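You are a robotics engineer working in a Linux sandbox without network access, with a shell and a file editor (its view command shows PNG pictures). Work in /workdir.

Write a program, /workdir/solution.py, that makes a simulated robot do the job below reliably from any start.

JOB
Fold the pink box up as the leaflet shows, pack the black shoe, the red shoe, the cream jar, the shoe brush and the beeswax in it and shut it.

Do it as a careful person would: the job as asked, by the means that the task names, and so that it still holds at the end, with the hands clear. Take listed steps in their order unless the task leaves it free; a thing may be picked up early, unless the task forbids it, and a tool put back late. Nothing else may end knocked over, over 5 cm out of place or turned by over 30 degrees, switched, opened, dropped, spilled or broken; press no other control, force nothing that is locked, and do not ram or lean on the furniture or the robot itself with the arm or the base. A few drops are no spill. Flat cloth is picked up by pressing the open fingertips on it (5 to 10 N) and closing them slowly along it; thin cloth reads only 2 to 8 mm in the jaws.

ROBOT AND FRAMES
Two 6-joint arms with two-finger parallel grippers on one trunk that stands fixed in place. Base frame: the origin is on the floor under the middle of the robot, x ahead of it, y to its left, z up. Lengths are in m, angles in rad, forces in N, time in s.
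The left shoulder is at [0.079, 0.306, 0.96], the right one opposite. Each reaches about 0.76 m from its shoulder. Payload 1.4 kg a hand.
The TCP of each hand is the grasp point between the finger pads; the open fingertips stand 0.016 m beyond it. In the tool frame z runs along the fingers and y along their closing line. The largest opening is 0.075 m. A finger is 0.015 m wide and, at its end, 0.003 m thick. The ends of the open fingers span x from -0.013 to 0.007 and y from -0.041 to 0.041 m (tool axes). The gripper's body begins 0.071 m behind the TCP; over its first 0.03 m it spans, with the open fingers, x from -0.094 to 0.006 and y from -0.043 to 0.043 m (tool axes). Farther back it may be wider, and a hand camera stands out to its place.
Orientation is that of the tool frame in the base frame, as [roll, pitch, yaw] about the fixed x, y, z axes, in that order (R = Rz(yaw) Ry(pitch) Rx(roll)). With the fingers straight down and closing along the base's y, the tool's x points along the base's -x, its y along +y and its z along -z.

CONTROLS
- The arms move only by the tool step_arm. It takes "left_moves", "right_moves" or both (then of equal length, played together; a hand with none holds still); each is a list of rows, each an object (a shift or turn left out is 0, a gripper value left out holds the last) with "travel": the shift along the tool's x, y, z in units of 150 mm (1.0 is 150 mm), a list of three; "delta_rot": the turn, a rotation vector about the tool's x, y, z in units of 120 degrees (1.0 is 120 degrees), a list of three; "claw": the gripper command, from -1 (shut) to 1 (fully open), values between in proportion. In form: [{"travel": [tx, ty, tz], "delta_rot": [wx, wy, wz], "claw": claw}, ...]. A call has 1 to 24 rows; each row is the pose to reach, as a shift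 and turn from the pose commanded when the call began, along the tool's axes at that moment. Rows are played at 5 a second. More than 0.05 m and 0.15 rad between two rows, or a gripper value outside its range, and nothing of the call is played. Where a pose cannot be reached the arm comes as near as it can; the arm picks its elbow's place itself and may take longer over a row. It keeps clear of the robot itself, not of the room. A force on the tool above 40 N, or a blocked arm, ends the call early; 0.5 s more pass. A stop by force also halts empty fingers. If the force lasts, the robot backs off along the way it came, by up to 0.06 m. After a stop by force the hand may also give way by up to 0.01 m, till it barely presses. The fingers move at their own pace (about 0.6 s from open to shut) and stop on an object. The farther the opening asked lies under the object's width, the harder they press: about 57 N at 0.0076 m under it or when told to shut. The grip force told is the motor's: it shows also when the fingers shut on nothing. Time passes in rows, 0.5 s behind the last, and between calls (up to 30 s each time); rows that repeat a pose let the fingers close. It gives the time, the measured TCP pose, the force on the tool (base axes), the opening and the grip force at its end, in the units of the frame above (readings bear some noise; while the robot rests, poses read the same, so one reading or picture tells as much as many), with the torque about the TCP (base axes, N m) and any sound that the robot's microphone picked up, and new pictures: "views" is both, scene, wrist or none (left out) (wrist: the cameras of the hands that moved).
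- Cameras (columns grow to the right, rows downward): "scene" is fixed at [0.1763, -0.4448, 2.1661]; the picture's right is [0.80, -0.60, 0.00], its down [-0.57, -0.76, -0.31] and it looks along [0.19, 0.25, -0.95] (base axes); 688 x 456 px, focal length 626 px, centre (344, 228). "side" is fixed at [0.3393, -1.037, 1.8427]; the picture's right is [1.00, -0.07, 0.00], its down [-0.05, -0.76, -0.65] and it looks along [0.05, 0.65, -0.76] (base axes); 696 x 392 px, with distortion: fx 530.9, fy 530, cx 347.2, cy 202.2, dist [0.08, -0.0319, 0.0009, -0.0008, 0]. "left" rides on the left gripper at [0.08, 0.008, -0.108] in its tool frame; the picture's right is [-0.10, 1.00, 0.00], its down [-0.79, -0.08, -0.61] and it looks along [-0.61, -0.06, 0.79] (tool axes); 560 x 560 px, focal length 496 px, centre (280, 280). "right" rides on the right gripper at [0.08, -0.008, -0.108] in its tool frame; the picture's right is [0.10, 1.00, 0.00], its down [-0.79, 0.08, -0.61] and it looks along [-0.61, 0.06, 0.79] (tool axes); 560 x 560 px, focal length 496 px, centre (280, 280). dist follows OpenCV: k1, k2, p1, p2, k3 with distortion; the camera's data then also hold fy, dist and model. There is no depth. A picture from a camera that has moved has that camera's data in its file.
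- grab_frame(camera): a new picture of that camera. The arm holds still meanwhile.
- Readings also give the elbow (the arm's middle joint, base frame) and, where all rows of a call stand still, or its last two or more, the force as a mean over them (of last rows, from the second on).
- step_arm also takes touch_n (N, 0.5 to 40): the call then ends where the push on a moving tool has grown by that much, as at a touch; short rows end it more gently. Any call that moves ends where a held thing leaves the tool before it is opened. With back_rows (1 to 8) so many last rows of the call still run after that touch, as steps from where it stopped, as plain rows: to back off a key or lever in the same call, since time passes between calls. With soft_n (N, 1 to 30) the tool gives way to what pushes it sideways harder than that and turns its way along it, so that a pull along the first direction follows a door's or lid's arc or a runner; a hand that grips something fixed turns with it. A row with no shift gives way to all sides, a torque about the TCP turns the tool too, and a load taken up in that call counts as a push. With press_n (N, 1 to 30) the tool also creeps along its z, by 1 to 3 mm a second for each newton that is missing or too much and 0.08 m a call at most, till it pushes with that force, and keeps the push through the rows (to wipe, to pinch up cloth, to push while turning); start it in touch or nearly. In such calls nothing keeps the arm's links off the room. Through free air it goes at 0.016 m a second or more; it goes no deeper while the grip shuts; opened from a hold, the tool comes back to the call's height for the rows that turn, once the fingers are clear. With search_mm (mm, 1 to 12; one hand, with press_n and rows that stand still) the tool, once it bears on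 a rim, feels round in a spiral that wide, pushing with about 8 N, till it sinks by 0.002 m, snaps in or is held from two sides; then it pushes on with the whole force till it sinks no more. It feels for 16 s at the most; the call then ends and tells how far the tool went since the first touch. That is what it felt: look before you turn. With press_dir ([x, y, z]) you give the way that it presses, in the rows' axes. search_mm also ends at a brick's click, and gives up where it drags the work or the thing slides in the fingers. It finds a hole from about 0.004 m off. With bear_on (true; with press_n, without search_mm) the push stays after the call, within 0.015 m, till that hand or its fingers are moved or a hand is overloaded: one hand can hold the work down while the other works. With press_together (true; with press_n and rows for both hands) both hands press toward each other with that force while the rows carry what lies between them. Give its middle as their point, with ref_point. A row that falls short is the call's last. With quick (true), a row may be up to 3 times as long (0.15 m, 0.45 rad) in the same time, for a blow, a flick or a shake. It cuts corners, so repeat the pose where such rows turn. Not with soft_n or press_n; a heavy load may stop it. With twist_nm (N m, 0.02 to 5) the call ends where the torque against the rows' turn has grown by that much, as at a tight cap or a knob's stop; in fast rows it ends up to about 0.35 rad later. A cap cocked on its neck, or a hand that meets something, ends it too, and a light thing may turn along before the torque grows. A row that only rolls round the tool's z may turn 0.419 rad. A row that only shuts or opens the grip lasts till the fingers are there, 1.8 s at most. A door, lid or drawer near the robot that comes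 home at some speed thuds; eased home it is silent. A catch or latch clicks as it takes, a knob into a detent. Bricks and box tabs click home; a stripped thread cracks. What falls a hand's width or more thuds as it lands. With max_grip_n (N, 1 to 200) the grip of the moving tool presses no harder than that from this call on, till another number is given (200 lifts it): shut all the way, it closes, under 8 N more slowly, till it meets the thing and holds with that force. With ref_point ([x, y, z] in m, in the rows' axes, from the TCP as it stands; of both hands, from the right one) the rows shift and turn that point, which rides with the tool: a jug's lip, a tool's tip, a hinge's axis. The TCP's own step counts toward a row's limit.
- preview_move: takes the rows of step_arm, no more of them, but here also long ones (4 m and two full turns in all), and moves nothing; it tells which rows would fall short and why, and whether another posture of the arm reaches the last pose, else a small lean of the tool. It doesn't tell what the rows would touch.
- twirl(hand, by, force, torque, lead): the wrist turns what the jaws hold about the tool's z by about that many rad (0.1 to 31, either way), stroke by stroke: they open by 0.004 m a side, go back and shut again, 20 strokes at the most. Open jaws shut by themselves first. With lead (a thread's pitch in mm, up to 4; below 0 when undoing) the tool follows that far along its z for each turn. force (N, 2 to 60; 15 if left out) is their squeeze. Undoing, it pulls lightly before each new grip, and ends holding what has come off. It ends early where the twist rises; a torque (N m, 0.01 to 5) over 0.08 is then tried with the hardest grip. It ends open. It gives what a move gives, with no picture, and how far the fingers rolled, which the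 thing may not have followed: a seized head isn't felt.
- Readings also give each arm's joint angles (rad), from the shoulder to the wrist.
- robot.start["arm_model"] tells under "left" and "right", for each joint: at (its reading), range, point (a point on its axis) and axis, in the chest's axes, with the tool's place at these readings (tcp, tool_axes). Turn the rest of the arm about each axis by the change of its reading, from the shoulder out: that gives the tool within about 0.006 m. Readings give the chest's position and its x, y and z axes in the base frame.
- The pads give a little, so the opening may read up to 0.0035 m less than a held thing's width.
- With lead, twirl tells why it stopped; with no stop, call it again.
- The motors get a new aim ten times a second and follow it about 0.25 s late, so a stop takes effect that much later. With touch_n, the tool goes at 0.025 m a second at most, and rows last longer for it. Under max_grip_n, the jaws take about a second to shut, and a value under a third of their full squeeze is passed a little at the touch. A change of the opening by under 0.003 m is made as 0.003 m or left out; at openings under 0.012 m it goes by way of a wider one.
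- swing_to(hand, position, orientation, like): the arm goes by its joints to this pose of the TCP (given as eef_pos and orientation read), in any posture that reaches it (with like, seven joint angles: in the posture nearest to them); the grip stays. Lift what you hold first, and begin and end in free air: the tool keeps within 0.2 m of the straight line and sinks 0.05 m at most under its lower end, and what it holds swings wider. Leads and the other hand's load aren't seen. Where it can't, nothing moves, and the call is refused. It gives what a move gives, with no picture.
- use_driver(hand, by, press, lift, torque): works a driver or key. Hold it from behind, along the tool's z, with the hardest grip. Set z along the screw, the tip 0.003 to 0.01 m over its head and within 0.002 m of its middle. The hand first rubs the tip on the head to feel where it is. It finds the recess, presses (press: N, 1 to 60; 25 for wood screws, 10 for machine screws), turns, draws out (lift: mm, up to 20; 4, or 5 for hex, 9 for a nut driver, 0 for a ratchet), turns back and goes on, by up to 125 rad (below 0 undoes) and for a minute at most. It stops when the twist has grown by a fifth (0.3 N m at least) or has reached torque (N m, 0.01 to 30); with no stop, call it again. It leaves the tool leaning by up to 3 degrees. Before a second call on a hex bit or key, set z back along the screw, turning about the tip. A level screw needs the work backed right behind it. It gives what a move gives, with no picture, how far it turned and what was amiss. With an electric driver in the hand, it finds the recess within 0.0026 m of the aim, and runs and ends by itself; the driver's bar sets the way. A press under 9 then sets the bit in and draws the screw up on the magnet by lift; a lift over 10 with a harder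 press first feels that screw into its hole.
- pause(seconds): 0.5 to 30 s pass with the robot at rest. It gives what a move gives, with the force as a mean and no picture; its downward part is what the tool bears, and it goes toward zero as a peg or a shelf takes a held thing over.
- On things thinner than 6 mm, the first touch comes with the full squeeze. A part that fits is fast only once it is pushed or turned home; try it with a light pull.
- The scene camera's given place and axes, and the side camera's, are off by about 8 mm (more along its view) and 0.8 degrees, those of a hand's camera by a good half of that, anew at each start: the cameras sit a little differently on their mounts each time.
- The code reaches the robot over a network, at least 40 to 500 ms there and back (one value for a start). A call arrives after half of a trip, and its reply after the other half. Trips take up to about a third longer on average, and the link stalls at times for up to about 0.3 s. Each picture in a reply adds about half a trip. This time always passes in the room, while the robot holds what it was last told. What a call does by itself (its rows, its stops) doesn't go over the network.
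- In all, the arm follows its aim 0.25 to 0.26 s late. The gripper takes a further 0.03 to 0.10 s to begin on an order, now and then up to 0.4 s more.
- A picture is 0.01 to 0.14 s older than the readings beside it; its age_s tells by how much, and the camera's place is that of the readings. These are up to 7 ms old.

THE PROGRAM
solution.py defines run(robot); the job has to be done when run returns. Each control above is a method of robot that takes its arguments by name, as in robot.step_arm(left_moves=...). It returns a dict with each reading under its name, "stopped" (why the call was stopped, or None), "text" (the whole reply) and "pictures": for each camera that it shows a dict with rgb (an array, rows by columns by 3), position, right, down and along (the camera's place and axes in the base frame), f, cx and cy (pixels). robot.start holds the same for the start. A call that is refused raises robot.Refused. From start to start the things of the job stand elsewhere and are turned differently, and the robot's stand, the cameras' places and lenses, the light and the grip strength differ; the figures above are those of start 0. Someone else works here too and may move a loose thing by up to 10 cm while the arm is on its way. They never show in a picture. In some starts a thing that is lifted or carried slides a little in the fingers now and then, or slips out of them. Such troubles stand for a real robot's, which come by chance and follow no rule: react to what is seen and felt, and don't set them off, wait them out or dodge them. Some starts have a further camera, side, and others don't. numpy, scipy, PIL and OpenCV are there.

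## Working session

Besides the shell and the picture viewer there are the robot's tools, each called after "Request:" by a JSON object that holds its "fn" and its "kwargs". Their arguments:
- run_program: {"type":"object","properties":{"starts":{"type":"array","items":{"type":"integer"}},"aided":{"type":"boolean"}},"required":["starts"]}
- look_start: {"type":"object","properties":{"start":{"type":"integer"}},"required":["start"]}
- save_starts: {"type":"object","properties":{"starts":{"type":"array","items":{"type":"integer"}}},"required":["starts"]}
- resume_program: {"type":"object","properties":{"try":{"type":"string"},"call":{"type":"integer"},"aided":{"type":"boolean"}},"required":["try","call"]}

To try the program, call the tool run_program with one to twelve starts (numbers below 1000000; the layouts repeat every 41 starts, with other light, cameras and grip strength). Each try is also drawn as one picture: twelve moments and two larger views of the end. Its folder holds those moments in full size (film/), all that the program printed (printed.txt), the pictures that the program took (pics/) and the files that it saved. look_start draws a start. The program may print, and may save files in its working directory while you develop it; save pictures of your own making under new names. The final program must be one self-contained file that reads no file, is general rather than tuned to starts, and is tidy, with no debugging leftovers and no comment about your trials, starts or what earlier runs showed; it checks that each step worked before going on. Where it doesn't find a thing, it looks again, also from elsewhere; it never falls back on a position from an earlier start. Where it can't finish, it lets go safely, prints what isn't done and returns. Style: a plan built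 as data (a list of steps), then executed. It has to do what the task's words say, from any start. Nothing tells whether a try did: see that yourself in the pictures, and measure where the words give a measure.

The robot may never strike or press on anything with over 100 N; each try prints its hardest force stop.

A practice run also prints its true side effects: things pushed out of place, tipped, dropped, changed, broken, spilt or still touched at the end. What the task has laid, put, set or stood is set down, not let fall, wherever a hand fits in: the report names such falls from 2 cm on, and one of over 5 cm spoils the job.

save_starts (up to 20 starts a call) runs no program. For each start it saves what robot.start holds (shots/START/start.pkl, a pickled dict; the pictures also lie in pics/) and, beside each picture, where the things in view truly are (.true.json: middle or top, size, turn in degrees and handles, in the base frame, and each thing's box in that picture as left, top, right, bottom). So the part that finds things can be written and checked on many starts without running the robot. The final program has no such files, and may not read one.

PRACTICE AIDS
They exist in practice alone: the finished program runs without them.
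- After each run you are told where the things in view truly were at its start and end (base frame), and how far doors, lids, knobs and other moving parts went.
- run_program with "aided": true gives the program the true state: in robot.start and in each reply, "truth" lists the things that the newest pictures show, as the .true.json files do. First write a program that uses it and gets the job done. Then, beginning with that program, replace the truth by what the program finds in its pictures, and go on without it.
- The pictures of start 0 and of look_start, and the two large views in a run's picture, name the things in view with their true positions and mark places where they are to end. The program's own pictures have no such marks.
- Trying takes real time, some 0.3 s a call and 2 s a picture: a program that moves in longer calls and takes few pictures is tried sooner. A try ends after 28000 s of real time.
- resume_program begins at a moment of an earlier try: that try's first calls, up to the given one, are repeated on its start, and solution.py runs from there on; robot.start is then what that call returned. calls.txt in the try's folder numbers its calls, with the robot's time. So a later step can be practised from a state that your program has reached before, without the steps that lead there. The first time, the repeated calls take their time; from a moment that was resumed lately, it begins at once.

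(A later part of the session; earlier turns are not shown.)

```bash
cd /workdir; cat vdev.py; sed -n 54,62p runs/096_start11/log.txt | cut -c1-200; grep -n -i "force\|side eff" runs/096_start11/*.txt | grep -v log.txt | head; ls runs/096_start11 | head -30
```

```text
import pickle,glob,json,sys,os
os.environ['OMP_NUM_THREADS']='1'
exec('\n'.join(l for f in sorted(glob.glob('/workdir/src/*.py')) for l in open(f).read().split('\n') if not l.endswith('#D')))
np.set_printoptions(precision=1,suppress=True,linewidth=200)
def start_view(n):
    s=pickle.load(open(f'shots/{n}/start.pkl','rb')); v=View('scene',s['pictures']['scene']); v.raw=s['pictures']['scene']['rgb']
    T={t['name']:t for t in json.load(open(f'shots/{n}/pics/000_scene.true.json'))['things']}
    return s,v,T
def saved_view(f):
    d=pickle.load(open(f,'rb')); rgb=d['rgb'] if 'rgb' in d else cv2.imdecode(d['png'],1)
    v=View(d['camera'],dict(f=d['focal'],cx=d['centre'][0],cy=d['centre'][1],right=(1,0,0),down=(0,1,0),along=(0,0,1),position=(0,0,0),rgb=rgb))
    v.mount,v.joints,v.gap,v.raw=d['mount'],d['joints'],d['gap'],rgb
    W=World(); W.state,W.covariance=d['state'].copy(),d['cov'].copy()
    return v,W,d
def V(run,start,call): return saved_view(f'runs/{run:03d}_start{start}/view_{call:04d}.pkl')
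def mont(I,cols,name='v/a.png',size=None):
    I=[np.clip(i,0,255).astype(np.uint8) for i in I]; I=[i if i.ndim==3 else np.dstack([i]*3) for i in I]
    size=size or I[0].shape[1::-1]; I=[cv2.resize(i,size,interpolation=cv2.INTER_AREA) if i.shape[1::-1]!=size else i for i in I]; I+=[I[0]*0]*(-len(I)%cols)
    cv2.imwrite(name,np.vstack([np.hstack(I[k:k+cols]) for k in range(0,len(I),cols)])[...,::-1])
def overlay(v,W,k=1):
    im=cv2.resize(v.raw,None,fx=k,fy=k,interpolation=cv2.INTER_CUBIC); tc=inverse(W.camera(v))
    for n,p in W.panels().items():
        pts=apply(tc@p,[(x,y,1.5) for x,y in PANELS[n][3]])
        if (pts[:,2]>20).all(): cv2.polylines(im,[np.round(((v.pixels(pts)+.5)*k-.5)*16).astype(np.int32)],True,(0,255,0),1,cv2.LINE_AA,4)
    return im
def crop(v,W,centre,half,k=3,im=None):
    c=v.pixels(apply(inverse(W.camera(v)),np.array(centre,float)))
    return cv2.resize(cv2.getRectSubPix(v.raw if im is None else im,(2*half,2*half),tuple(map(float,c))),None,fx=k,fy=k,interpolation=cv2.INTER_CUBIC)
def cal_view(n,Ws=[None]):
    if Ws[0] is None: Ws[0]=pickle.load(open('v/worlds.pkl','rb'))
    s,v,T=start_view(n); W=World(); W.state,W.covariance=Ws[0][n][0].copy(),Ws[0][n][1].copy(); return s,v,T,W
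def true_pose(t,name):
    x,y,z=np.array(t['centre'])*1000; return shift(x,y,z-THINGS[name][2]/2)@rz(t['yaw']+(90 if 'shoe' in name[-4:] else 0))
Setback: a move was cut short (stopped in row 8 (left hand): the force on the tool passed its limit at 40 N (the readings are from after the stop); the commanded pose is now the measured one)
    see 103 scene 0.12
    see 103 scene 0.98
  survey [523.  -67.1 -12.8]  | 511 -69 z742 yaw-13 t0  missing [] cre[10  0] sho[11 -1] bee[10  0] red[11 -1] bla[ 9 -2]
CHECKPOINT 0103 call 103 t177 cpu16
== station [410.  120.   67.5] 1.86
== leg [523.  -67.1 -12.8] [449.9  54.   39.2] 12 of 18 [(array([-105.,   88.]), 0), (array([-100., -140.]), 0)]
    see 108 left 1.02
  check left True [3.4 0.1]
runs/096_start11/printed.txt:1:Setback: a move was cut short (stopped in row 8 (left hand): the force on the tool passed its limit at 40 N (the readings are from after the stop); the commanded pose is now the measured one)
calls.txt
ck_0038.pkl
ck_0103.pkl
ck_0169.pkl
ck_0200.pkl
ck_0283.pkl
ck_0296.pkl
ck_0317.pkl
ck_0332.pkl
ck_0347.pkl
ck_0384.pkl
ck_0408.pkl
ck_0428.pkl
ck_0463.pkl
ck_0485.pkl
ck_0513.pkl
ck_0529.pkl
ck_0547.pkl
ck_0574.pkl
film
film.png
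log.txt
pics
printed.txt
solution.py
view_0003.pkl
view_0005.pkl
view_0007.pkl
view_0009.pkl
view_0011.pkl
```

```bash
cd /workdir; cat > /tmp/a.py <<'E'
exec(open('/workdir/vdev.py').read())
I=[]
for c in (80,85,103):
    v,W,d=V(96,11,c); im=overlay(v,W); I.append(cv2.resize(im,(688,456)) if v.camera=='scene' else np.pad(cv2.resize(im[::-1,::-1],(456,456)),((0,0),(116,116),(0,0))))
mont(I,2)
E
python3 /tmp/a.py
```

```text
(no output)
```

View /workdir/v/a.png

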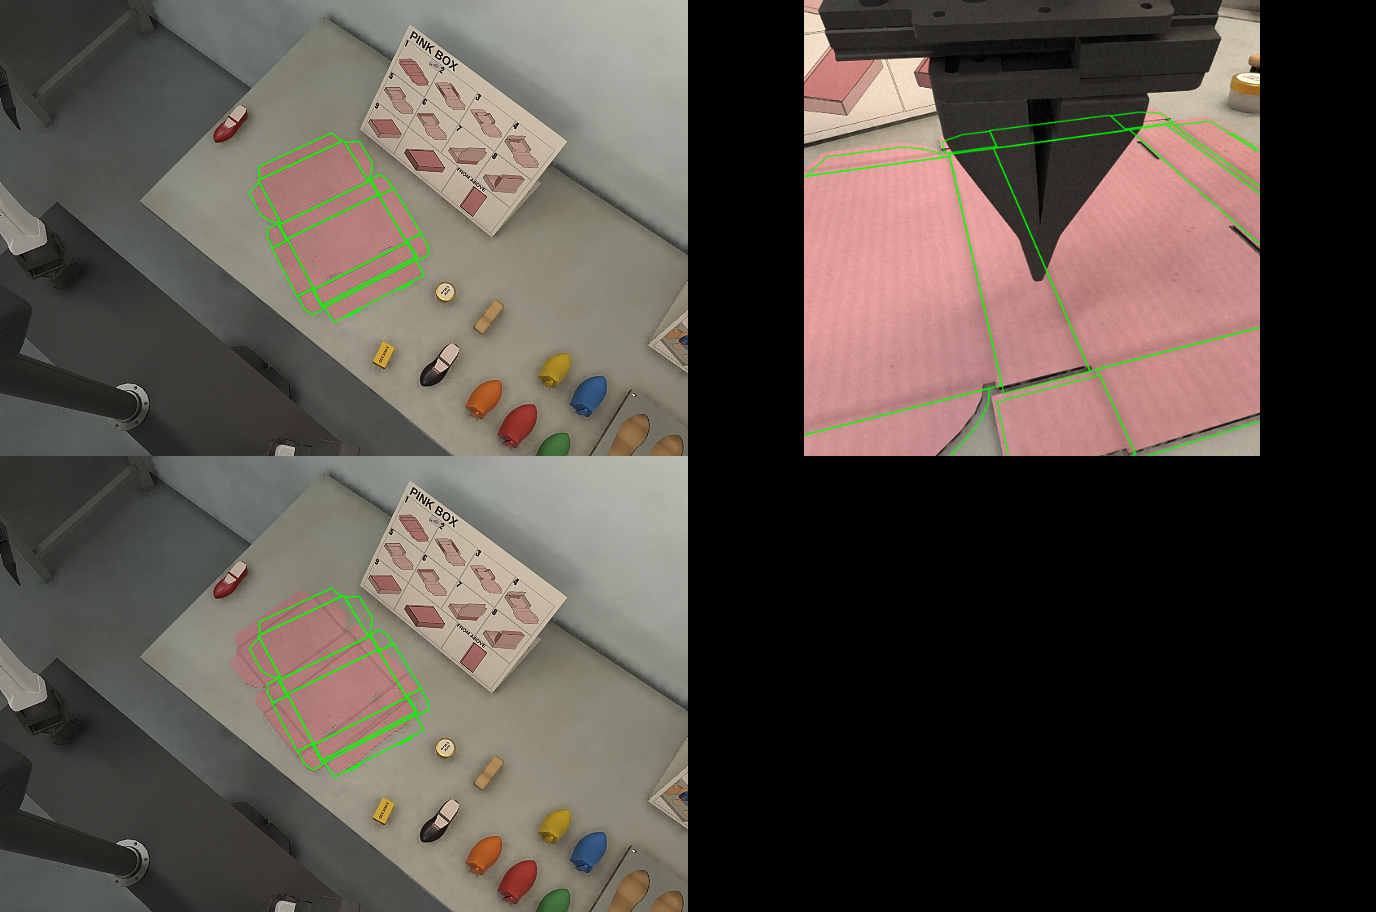

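```bash
cd /workdir; sed -n '676p;691p;704p;708p;710p;715p;720p' runs/096_start5/calls.txt; cat > /tmp/a.py <<'E'
exec(open('/workdir/vdev.py').read())
v,W,d=V(96,5,676)
T=d['truth']; b=T['pink box']; print({k:v for k,v in b.items()}); print(T.get('pink box inside'))
B=box_at(*np.array(T['pink box inside']['centre'][:2])*1000,b['yaw']) if 'pink box inside' in T else None
for n in THINGS:
    p=inverse(B)@true_pose(T[n],n); print(n,place_of(p),p[2,3],T[n].get('tilt'),'believed',place_of(d['packed'][n]))
I=[crop(v,W,apply(W.box(),(0,0,30)),100,4)]
v,W,d=V(96,5,720); I.append(crop(v,W,apply(W.box(),(0,0,30)),100,4))
mont(I,2)
E
python3 /tmp/a.py; ls runs/094_start18; grep -n "hooked\| 36 \| 26 \|'A'\| B \|home" runs/094_start18/printed.txt | cut -c1-180 | head -40
```

```text
676 1123.1 s grab_frame
691 1146.4 s step_arm
704 1168.6 s step_arm
708 1174.8 s step_arm
710 1177.5 s step_arm
715 1186.5 s step_arm
720 1193.4 s grab_frame
{'name': 'pink box', 'centre': [0.413, -0.082, 0.741], 'size': [0.243, 0.138, 0.003], 'yaw': 150.0, 'tilt': 0, 'foot_top_z': [0.74, 0.743]}
{'name': 'pink box inside', 'top': [0.412, -0.084, 0.743], 'size': [0.216, 0.101], 'yaw': 150.0}
calls.txt
ck_in.pkl
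ck_low.pkl
ck_tucked.pkl
film
film.png
pics
printed.txt
solution.py
view_588.pkl
view_596.pkl
view_597.pkl
view_602.pkl
view_606.pkl
view_609.pkl
view_620.pkl
view_622.pkl
7:  36 miss [-2.1  4.4 -1.1] P [ 0.1 -0.1 -2.1] g50 BW91 LID54 WL85 FLAP67
18:     B tip [39.3 36.2] P [ 0.3 -0.2  0.6] g60 BW91 LID65 WL86 FLAP67
21:     B tip [-2.3 47.9] P [-2.4 -0.2  0.7] g59 BW91 LID65 WL86 FLAP75
24:     B tip [-13.3  45.1] P [-3.6 -0.2  2.9] g59 BW91 LID64 WL86 FLAP97
27:     B tip [-20.3  46.1] P [-3.7 -0.2  3.2] g59 BW91 LID63 WL86 FLAP109
30:     B tip [-20.3  45.9] P [-3.6 -0.2  3.3] g59 BW91 LID63 WL86 FLAP110
33:     B tip [-18.3  44.5] P [-3.5 -0.2  3.6] g59 BW91 LID64 WL86 FLAP110
36:     B tip [-16.7  42.9] P [-3.1 -0.1  4.1] g59 BW91 LID72 WL86 FLAP116
39:     B tip [-13.9  41.9] P [-3.5 -0.1  4.3] g59 BW91 LID76 WL86 FLAP114
42:     B tip [13.7 51. ] P [ 0.4 -0.1  0.5] g60 BW90 LID92 WL87 FLAP88Traceback (most recent call last):
  File "/tmp/a.py", line 4, in <module>
    B=box_at(*np.array(T['pink box inside']['centre'][:2])*1000,b['yaw']) if 'pink box inside' in T else None
                       ~~~~~~~~~~~~~~~~~~~~^^^^^^^^^^
KeyError: 'centre'
```

View /workdir/v/a.png

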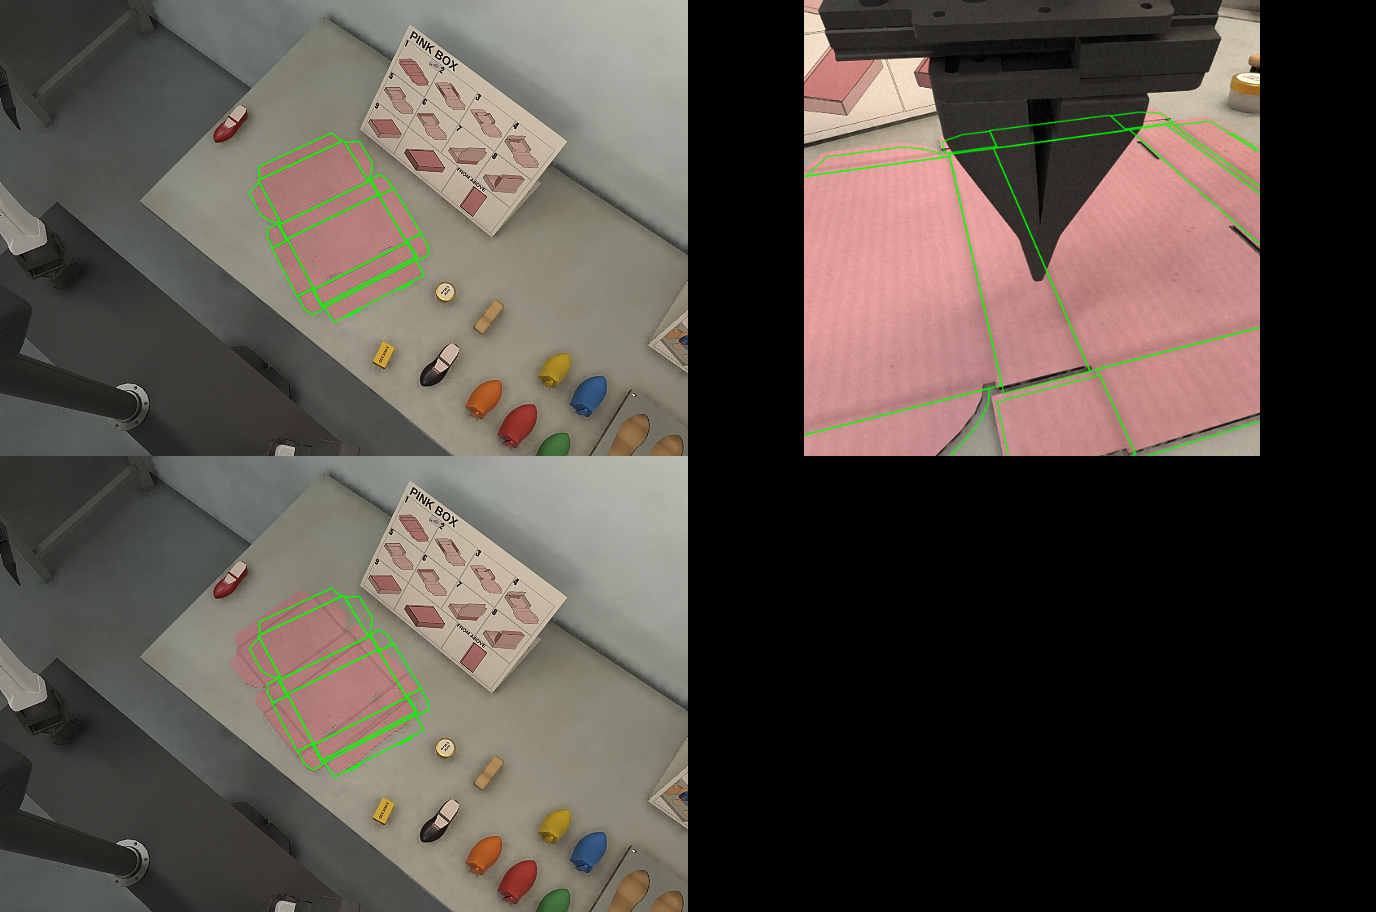

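```bash
cd /workdir; sed -i "s/\['pink box inside'\]\['centre'\]/['pink box inside']['top']/" /tmp/a.py; python3 /tmp/a.py; cut -c1-170 runs/094_start18/printed.txt | sed -n 1,60p
```

```text
{'name': 'pink box', 'centre': [0.413, -0.082, 0.741], 'size': [0.243, 0.138, 0.003], 'yaw': 150.0, 'tilt': 0, 'foot_top_z': [0.74, 0.743]}
{'name': 'pink box inside', 'top': [0.412, -0.084, 0.743], 'size': [0.216, 0.101], 'yaw': 150.0}
black shoe [ 48.5 -24.  180. ] 3.0 0 believed [ 49.4 -25.5   0.2]
red shoe [51.5 30.9 -1. ] 3.0 0 believed [53.2 33.9  0.2]
cream jar [ -84.7  -21.2 -162. ] 3.0 0 believed [-82.6 -20.4   0.2]
shoe brush [-64.4  35.6 -84. ] 3.0 0 believed [-62.7  37.3   4.2]
beeswax [-37.  -17.9 -97. ] 3.0 0 believed [-36.7 -17.5  83.2]
== tuck score 22 left {'rest': np.float64(100.0)} None
== horn score 22 right {'sense': 1, 'along': -30, 'pitch': 0, 'cost': 0.0} None
  52 miss [-1.7  3.4 -2.4] P [-0.3 -0.3 -1.8] g50 BW91 LID38 WL83 FLAP67
      380 19 z741 yaw0 t0
  44 miss [-2.   3.6 -2.2] P [-0.3 -0.5 -1.6] g50 BW91 LID46 WL83 FLAP67
      380 19 z741 yaw0 t0
  36 miss [-2.1  4.4 -1.1] P [ 0.1 -0.1 -2.1] g50 BW91 LID54 WL85 FLAP67
      380 19 z741 yaw0 t0
  (31, -12) miss [-3.9  4.4 -3.6] P [ 0.2 -1.  -3. ] g50 BW91 LID56 WL85 FLAP67
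      380 19 z741 yaw0 t0
  (28, 15) miss [-2.3  7.2 -3.7] P [-0.3 -1.3 -3.5] g50 BW91 LID60 WL86 FLAP67
      380 19 z741 yaw0 t0
  (26, 45) miss [-2.1  7.7 -5.9] P [-0.5 -1.4 -3.5] g50 BW91 LID65 WL86 FLAP67
      380 19 z741 yaw0 t0
  horn tip [57.  36.5] P [ 0.  -0.1  0.1] g60 BW91 LID65 WL86 FLAP67
CHECKPOINT low call 597 t1225
  A miss [-3.   6.7 -5.9] P [-0.5 -1.2 -3.7] g50 BW91 LID65 WL86 FLAP67
     B tip [39.3 36.2] P [ 0.3 -0.2  0.6] g60 BW91 LID65 WL86 FLAP67
       380 19 z741 yaw0 t0
  A miss [-3.4  5.9 -7.3] P [-0.6 -2.6 -4.7] g50 BW91 LID65 WL86 FLAP75
     B tip [-2.3 47.9] P [-2.4 -0.2  0.7] g59 BW91 LID65 WL86 FLAP75
       380 19 z741 yaw0 t0
  A miss [-3.5  5.4 -7.3] P [-0.9 -4.2 -6.5] g50 BW91 LID64 WL86 FLAP97
     B tip [-13.3  45.1] P [-3.6 -0.2  2.9] g59 BW91 LID64 WL86 FLAP97
       380 19 z741 yaw0 t0
  A miss [-3.5  6.5 -5.4] P [ -0.7  -6.1 -10.2] g50 BW91 LID63 WL86 FLAP109
     B tip [-20.3  46.1] P [-3.7 -0.2  3.2] g59 BW91 LID63 WL86 FLAP109
       380 18 z741 yaw0 t0
  A miss [-3.4  8.6 -2. ] P [ -0.4  -8.3 -16.2] g50 BW91 LID63 WL86 FLAP110
     B tip [-20.3  45.9] P [-3.6 -0.2  3.3] g59 BW91 LID63 WL86 FLAP110
       380 18 z741 yaw0 t0
  A miss [-2.6  9.7  1. ] P [ -0.2 -10.  -19.5] g50 BW91 LID64 WL86 FLAP110
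     B tip [-18.3  44.5] P [-3.5 -0.2  3.6] g59 BW91 LID64 WL86 FLAP110
       380 18 z741 yaw0 t0
  A miss [-2.9  8.3 -0.3] P [ -0.3  -9.  -18.2] g50 BW91 LID72 WL86 FLAP116
     B tip [-16.7  42.9] P [-3.1 -0.1  4.1] g59 BW91 LID72 WL86 FLAP116
       381 17 z741 yaw0 t0
  A miss [-2.6  8.2 -0.1] P [ -0.3  -9.  -18.3] g50 BW91 LID76 WL86 FLAP114
     B tip [-13.9  41.9] P [-3.5 -0.1  4.3] g59 BW91 LID76 WL86 FLAP114
       381 17 z741 yaw0 t0
  A miss [-1.4  6.8 -7.8] P [-1.3 -1.7 -9.2] g50 BW90 LID92 WL87 FLAP88
     B tip [13.7 51. ] P [ 0.4 -0.1  0.5] g60 BW90 LID92 WL87 FLAP88
       381 16 z741 yaw0 t0
CHECKPOINT in call 609 t1245
  (4, 20, (0, -13)) miss [-3.   4.9 -7.1] P [-1.4  0.3 -9.6] g50 BW89 LID94 WL87 FLAP86
  (0, 0, (0, -15)) miss [-3.3  4.4 -4.3] P [ -1.3  -0.4 -13.3] g50 BW89 LID94 WL87 FLAP86
  (0, 0, (0, -22)) miss [-3.6  4.7 -4.8] P [ -1.8  -0.3 -20.2] g50 BW89 LID94 WL87 FLAP86
  eased miss [-0.2  0.1  0.1] P [-0.  -0.4 -0.4] g50 BW89 LID94 WL87 FLAP86
  up miss [-1.   0.  -2.1] P [-0.  -0.5  0.6] g50 BW89 LID94 WL87 FLAP86
 381 16 z741 yaw0 t0
CHECKPOINT tucked call 620 t1266
 381 16 z741 yaw0 t0
```

View /workdir/v/a.png

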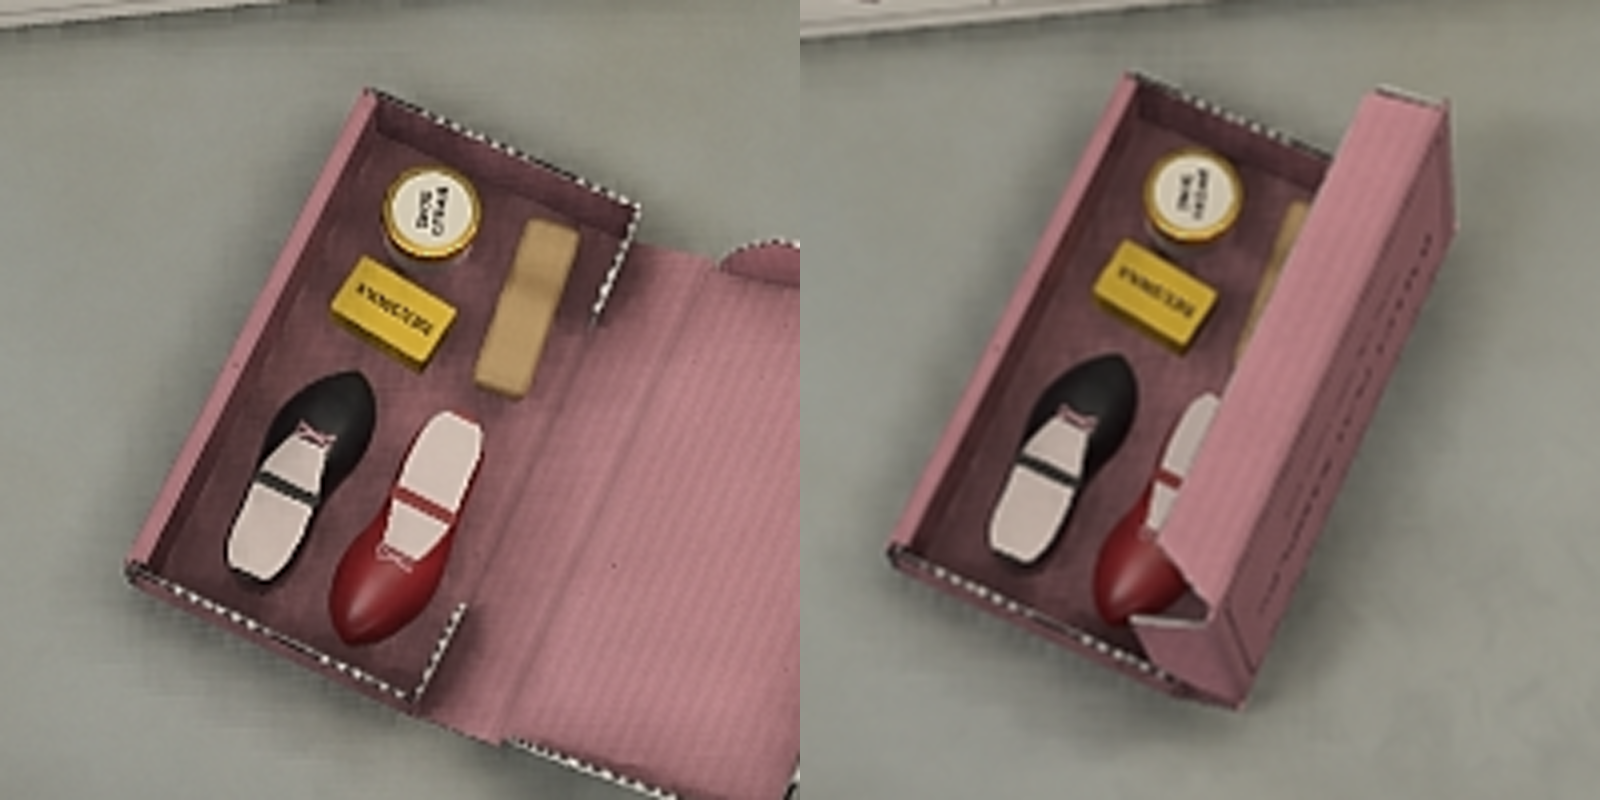

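```bash
cd /workdir; grep -h "out of reach" runs/*/log.txt runs/*/printed.txt | grep -v Setback | sed 's/^ *!! [0-9]* //' | cut -c1-220 | sort | uniq | head -20; sed -n 205,221p runs/096_start5/log.txt | cut -c1-160; sed -n 46,50p runs/096_start5/log.txt | cut -c1-160;  sed -n 452,466p runs/096_start7/log.txt | cut -c1-160; sed -n 318,329p runs/096_start22/log.txt | cut -c1-160; grep -h "  look" runs/096_*/log.txt | awk '{print}' | cut -c1-60 | awk -F'[][]' '{split($2,a," "); if (a[1]^2+a[2]^2>64) print}'
```

```text
  !! left hand out of reach, approached as far as the arm can: row 1 (row 1: the arm would meet the other arm; short by 0.008 m and 0.017 rad)
  !! left hand out of reach, approached as far as the arm can: row 1 (row 1: the arm would meet the other arm; short by 0.01 m and 0.0 rad)
  !! left hand out of reach, approached as far as the arm can: row 22 (row 22: the arm would meet the other arm; short by 0.004 m and 0.0 rad)
  !! right hand out of reach, approached as far as the arm can: row 1 (row 1: the arm would meet the other arm; short by 0.005 m and 0.0 rad)
  !! right hand out of reach, approached as far as the arm can: row 2 (row 2: the arm would meet the other arm; short by 0.022 m and 0.0 rad)
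  !! right hand out of reach, approached as far as the arm can: row 3 (row 3: the arm would meet the other arm; short by 0.004 m and 0.0 rad)
  !! right hand out of reach, approached as far as the arm can: row 4 (row 4: the arm would meet the other arm; short by 0.007 m and 0.052 rad)
  !! right hand out of reach, approached as far as the arm can: row 6 (row 6: the arm would meet the robot's body; short by 0.002 m and 0.052 rad)
  !! right hand out of reach, approached as far as the arm can: row 6 (row 6: the arm would meet the robot's body; short by 0.002 m and 0.07 rad)
  !! right hand out of reach, approached as far as the arm can: row 6 (row 6: the arm would meet the robot's body; short by 0.003 m and 0.017 rad)
  !! right hand out of reach, approached as far as the arm can: row 6 (row 6: the arm would meet the robot's body; short by 0.004 m and 0.017 rad)
(-168.4 27.2|0 -0|0.0)   !! right hand out of reach, approached as far as the arm can: row 1 (row 1: the arm would meet the other arm; short by 0.004 m and 0.017 rad)
(-168.9 27.8|-0 1|0.0)   !! right hand out of reach, approached as far as the arm can: row 3 (row 3: the arm would meet the other arm; short by 0.006 m and 0.017 rad)
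left hand out of reach, approached as far as the arm can: row 1 (row 1: joint 4 at its end (1 is at the shoulder); short by 0.008 m and 0.0 rad)
left hand out of reach, approached as far as the arm can: row 1 (row 1: the arm can't take that pose from this posture; short by 0.0 m and 0.052 rad)
left hand out of reach, approached as far as the arm can: row 2 (row 2: the arm would meet the other arm; short by 0.004 m and 0.0 rad)
    see 365 scene 0.77
  survey [351.   23.2 180.3] SL90 SR89 FL90 FR90 BL91 BR90 | 352 29 z742 yaw-180 t0  missing [] cre[-1 -4] bee[-2 -5] sho[-1 -4] red[ 0 -5] bla[-3 -3]
== STAGE 3 fold the front wall up, over and into its slots
CHECKPOINT 0365 call 365 t593 cpu33
== DO front wall score 15 at [351.   23.2 180.3] Roll l{sense-1, along0, pitch20} Hold r{}
    see 368 right 0.00
    see 369 scene 0.57
  check right False [0. 0.]
Setback: the box is not where it was
    see 379 scene 0.78
  survey [351.3  23.1 180.3] SL90 SR89 FL90 FR90 BL92 BR90 | 352 29 z742 yaw-180 t0  missing [] cre[-1 -4] bee[-2 -5] sho[-1 -4] red[ 0 -5] bla[-3 -3]
CHECKPOINT 0379 call 379 t610 cpu34
== DO front wall score 15 at [351.3  23.1 180.3] Roll l{sense-1, along0, pitch20} Hold r{}
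    see 382 right 0.00
    see 383 scene 0.59
  check right False [0. 0.]
Setback: the box is not where it was
  check left True [1.3 0.1]
Setback: the left arm cannot reach its place
    see 75 scene 0.04
    see 75 scene 0.97
  survey [ 425.8 -129.6   60.6]  | 429 -127 z742 yaw61 t0  missing [] bla[ 0 -5] red[-1 -4] cre[-1 -4] bee[-2 -5] sho[-1 -3]
CHECKPOINT 0795 call 795 t1382 cpu57
== station [380.  15. 165.] -0.19
== leg [385.7 -45.3 165.3] [380.  15. 165.] 5 of 5 right
    see 798 right 0.85
  check right True [1.3 0.3]
  800 hold miss [-1.2  0.2 -0.2] P [ 0.2 -0.2  0.2] g2 SR88 FR90 BR89 FW90 WT76 IW103 BW31 WR76
    see 810 scene 0.89
  survey [378.5  21.8 165.3] SL90 SR92 FL86 FR86 BL89 BR92 FW90 WT82 IW98 BW31 LID4 WL90 WR81 FLAP70 | 375 18 z741 yaw165 t0 FLAP68 missing [] red[3 2] cre[3 6]
== DO red shoe score 6 at [378.5  21.8 165.3] Pick l{skew15} Place l{skew0}
  look red shoe 0.78 [1. 1. 0.]
  815 astride miss [-0.7  0.8 -0.7] P [ 0.1 -0.2  0.1] g75 SL90 FL90 FR90 BL90 FW90 WT76 IW103
  816 gripped miss [-0.6  1.  -3. ] P [-0.2  0.1  0.7] g38 SL90 FL90 FR90 BL90 FW90 WT76 IW103
  look red shoe 0.33 [-30.  -17.  -58.4]
  825 down miss [ 0.8 -2.  23.6] P [ -1.1  -4.6 -11. ] g38 SR88 FL90 FR90 BL90 BR89 FW90 WT76 IW103 BW32
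Setback: the red shoe did not come down to its place
  check left True [3.3 0. ]
  543 hold miss [ 1.7 -1.1  0.9] P [-0.4  0.   0.1] g9 SL88 SR88 FL90 FR90 BL89 FW90 WT76 IW104 BW31
    see 552 scene 0.83
  survey [431.  -13.8 135.1] SL89 SR92 FL86 FR86 BL92 BR92 FW90 WT82 IW98 BW29 LID2 WL87 WR81 FLAP70 | 436 -15 z741 yaw135 t0 WL81 FLAP67 missing ['shoe brush']
== DO shoe brush score 17 at [431.  -13.8 135.1] Pick r{skew0} Place r{skew0}
  look shoe brush 0.84 [-5. -5. -2.]
  558 astride miss [-1.1 -1.3  0.2] P [-0.   0.1  0.3] g55 WL81 FLAP67
  559 gripped miss [-1.8  0.3 -1.6] P [0.1 0.2 1.2] g26 WL81 FLAP67
  look shoe brush 0.68 [  4.    9.  -20.9]
Setback: the right arm cannot reach its place
    see 582 scene 0.84
  survey [431.  -13.7 135.1] SL89 SR92 FL86 FR86 BL92 BR92 FW90 WT82 IW98 BW29 LID2 WL87 WR82 FLAP70 | 436 -15 z741 yaw135 t0 WL81 FLAP67 missing [] sho[-3  3] 
  look red shoe 0.53 [ 12.  -22.   -2.3]
  look red shoe 0.41 [  -8.   18. -180.]
  look red shoe 0.13 [  -4.   -14.  -194.4]
  look black shoe 0.28 [  36.   22. -185.]
  look black shoe 0.47 [ -32.     0.  -177.8]
  look black shoe 0.53 [ 36.  -4. 178.]
  look red shoe 0.34 [ 2.  11.  -1.6]
  look red shoe 0.53 [  1. -11.   4.]
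  look black shoe 0.20 [ 22.  -33.  -68.3]
  look shoe brush 0.68 [  4.    9.  -20.9]
  look shoe brush 0.44 [ -6.    8.  -11.3]
  look shoe brush 0.89 [ 7. -9. 13.]
  look red shoe 0.33 [-30.  -17.  -58.4]
```

```bash
cd /workdir; cat > /tmp/a.py <<'E'
exec(open('/workdir/vdev.py').read())
import re
out=[]
for run in (95,96):
  for f in sorted(glob.glob(f'runs/{run:03d}_start*/log.txt')):
    L=open(f).read().split('\n'); views=sorted(int(x[-8:-4]) for x in glob.glob(f[:-7]+'view_*.pkl'))
    for i,l in enumerate(L):
        m=re.match(r'  (\d+) gripped',l)
        if m and L[i+1].startswith('  look'):
            c=min(v for v in views if v>int(m[1])); out.append((f[:-7]+'view_%04d.pkl'%c,L[i+1]))
pickle.dump(out,open('v/inhand.pkl','wb')); print(len(out))
I=[]
for f,l in out:
    nums=[float(x) for x in re.findall(r'-?\d+\.?\d*',l.split('[')[1])] if '[' in l else [99,99,0]
    sc=float(re.search(r'0\.\d\d',l)[0])
    if np.hypot(*nums[:2])>7 or sc<0.4 or abs(wrap(nums[2],180))>8:
        v,W,d=saved_view(f); im=np.ascontiguousarray(v.raw[::-1,::-1][60:460,80:480]); cv2.putText(im,l[7:],(2,390),0,.5,(255,255,0),1); cv2.putText(im,f[5:],(2,370),0,.5,(255,255,0),1); I.append(im)
    else: print(l[7:],end=';')
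mont(I,4)
E
python3 /tmp/a.py
```

```text
42
red shoe 0.49 [ -6.    1.  173.9];beeswax 0.59 [ -1.   -1.  177.1];black shoe 0.45 [  2.    0.  178.2];beeswax 0.89 [1. 0. 2.];red shoe 0.68 [   1.    1. -176.];beeswax 0.95 [ 5.  -1.  -0.2];beeswax 0.93 [3.  3.  3.8];shoe brush 0.90 [-1.  -2.  -3.9];red shoe 0.62 [ 4. -2.  0.];beeswax 0.91 [  1.    2.  176.9];shoe brush 0.86 [ 0.  -5.   0.1];red shoe 0.55 [  2.    0.  175.8];black shoe 0.58 [ 1.  -6.   2.4];beeswax 0.92 [ -2.   2. 187.];shoe brush 0.78 [ 0.  -4.  -4.7];black shoe 0.54 [   2.     0.  -185.9];black shoe 0.55 [   2.     0.  -181.4];shoe brush 0.79 [ 2.  -2.  -1.8];beeswax 0.95 [  0.   5. 182.];
```

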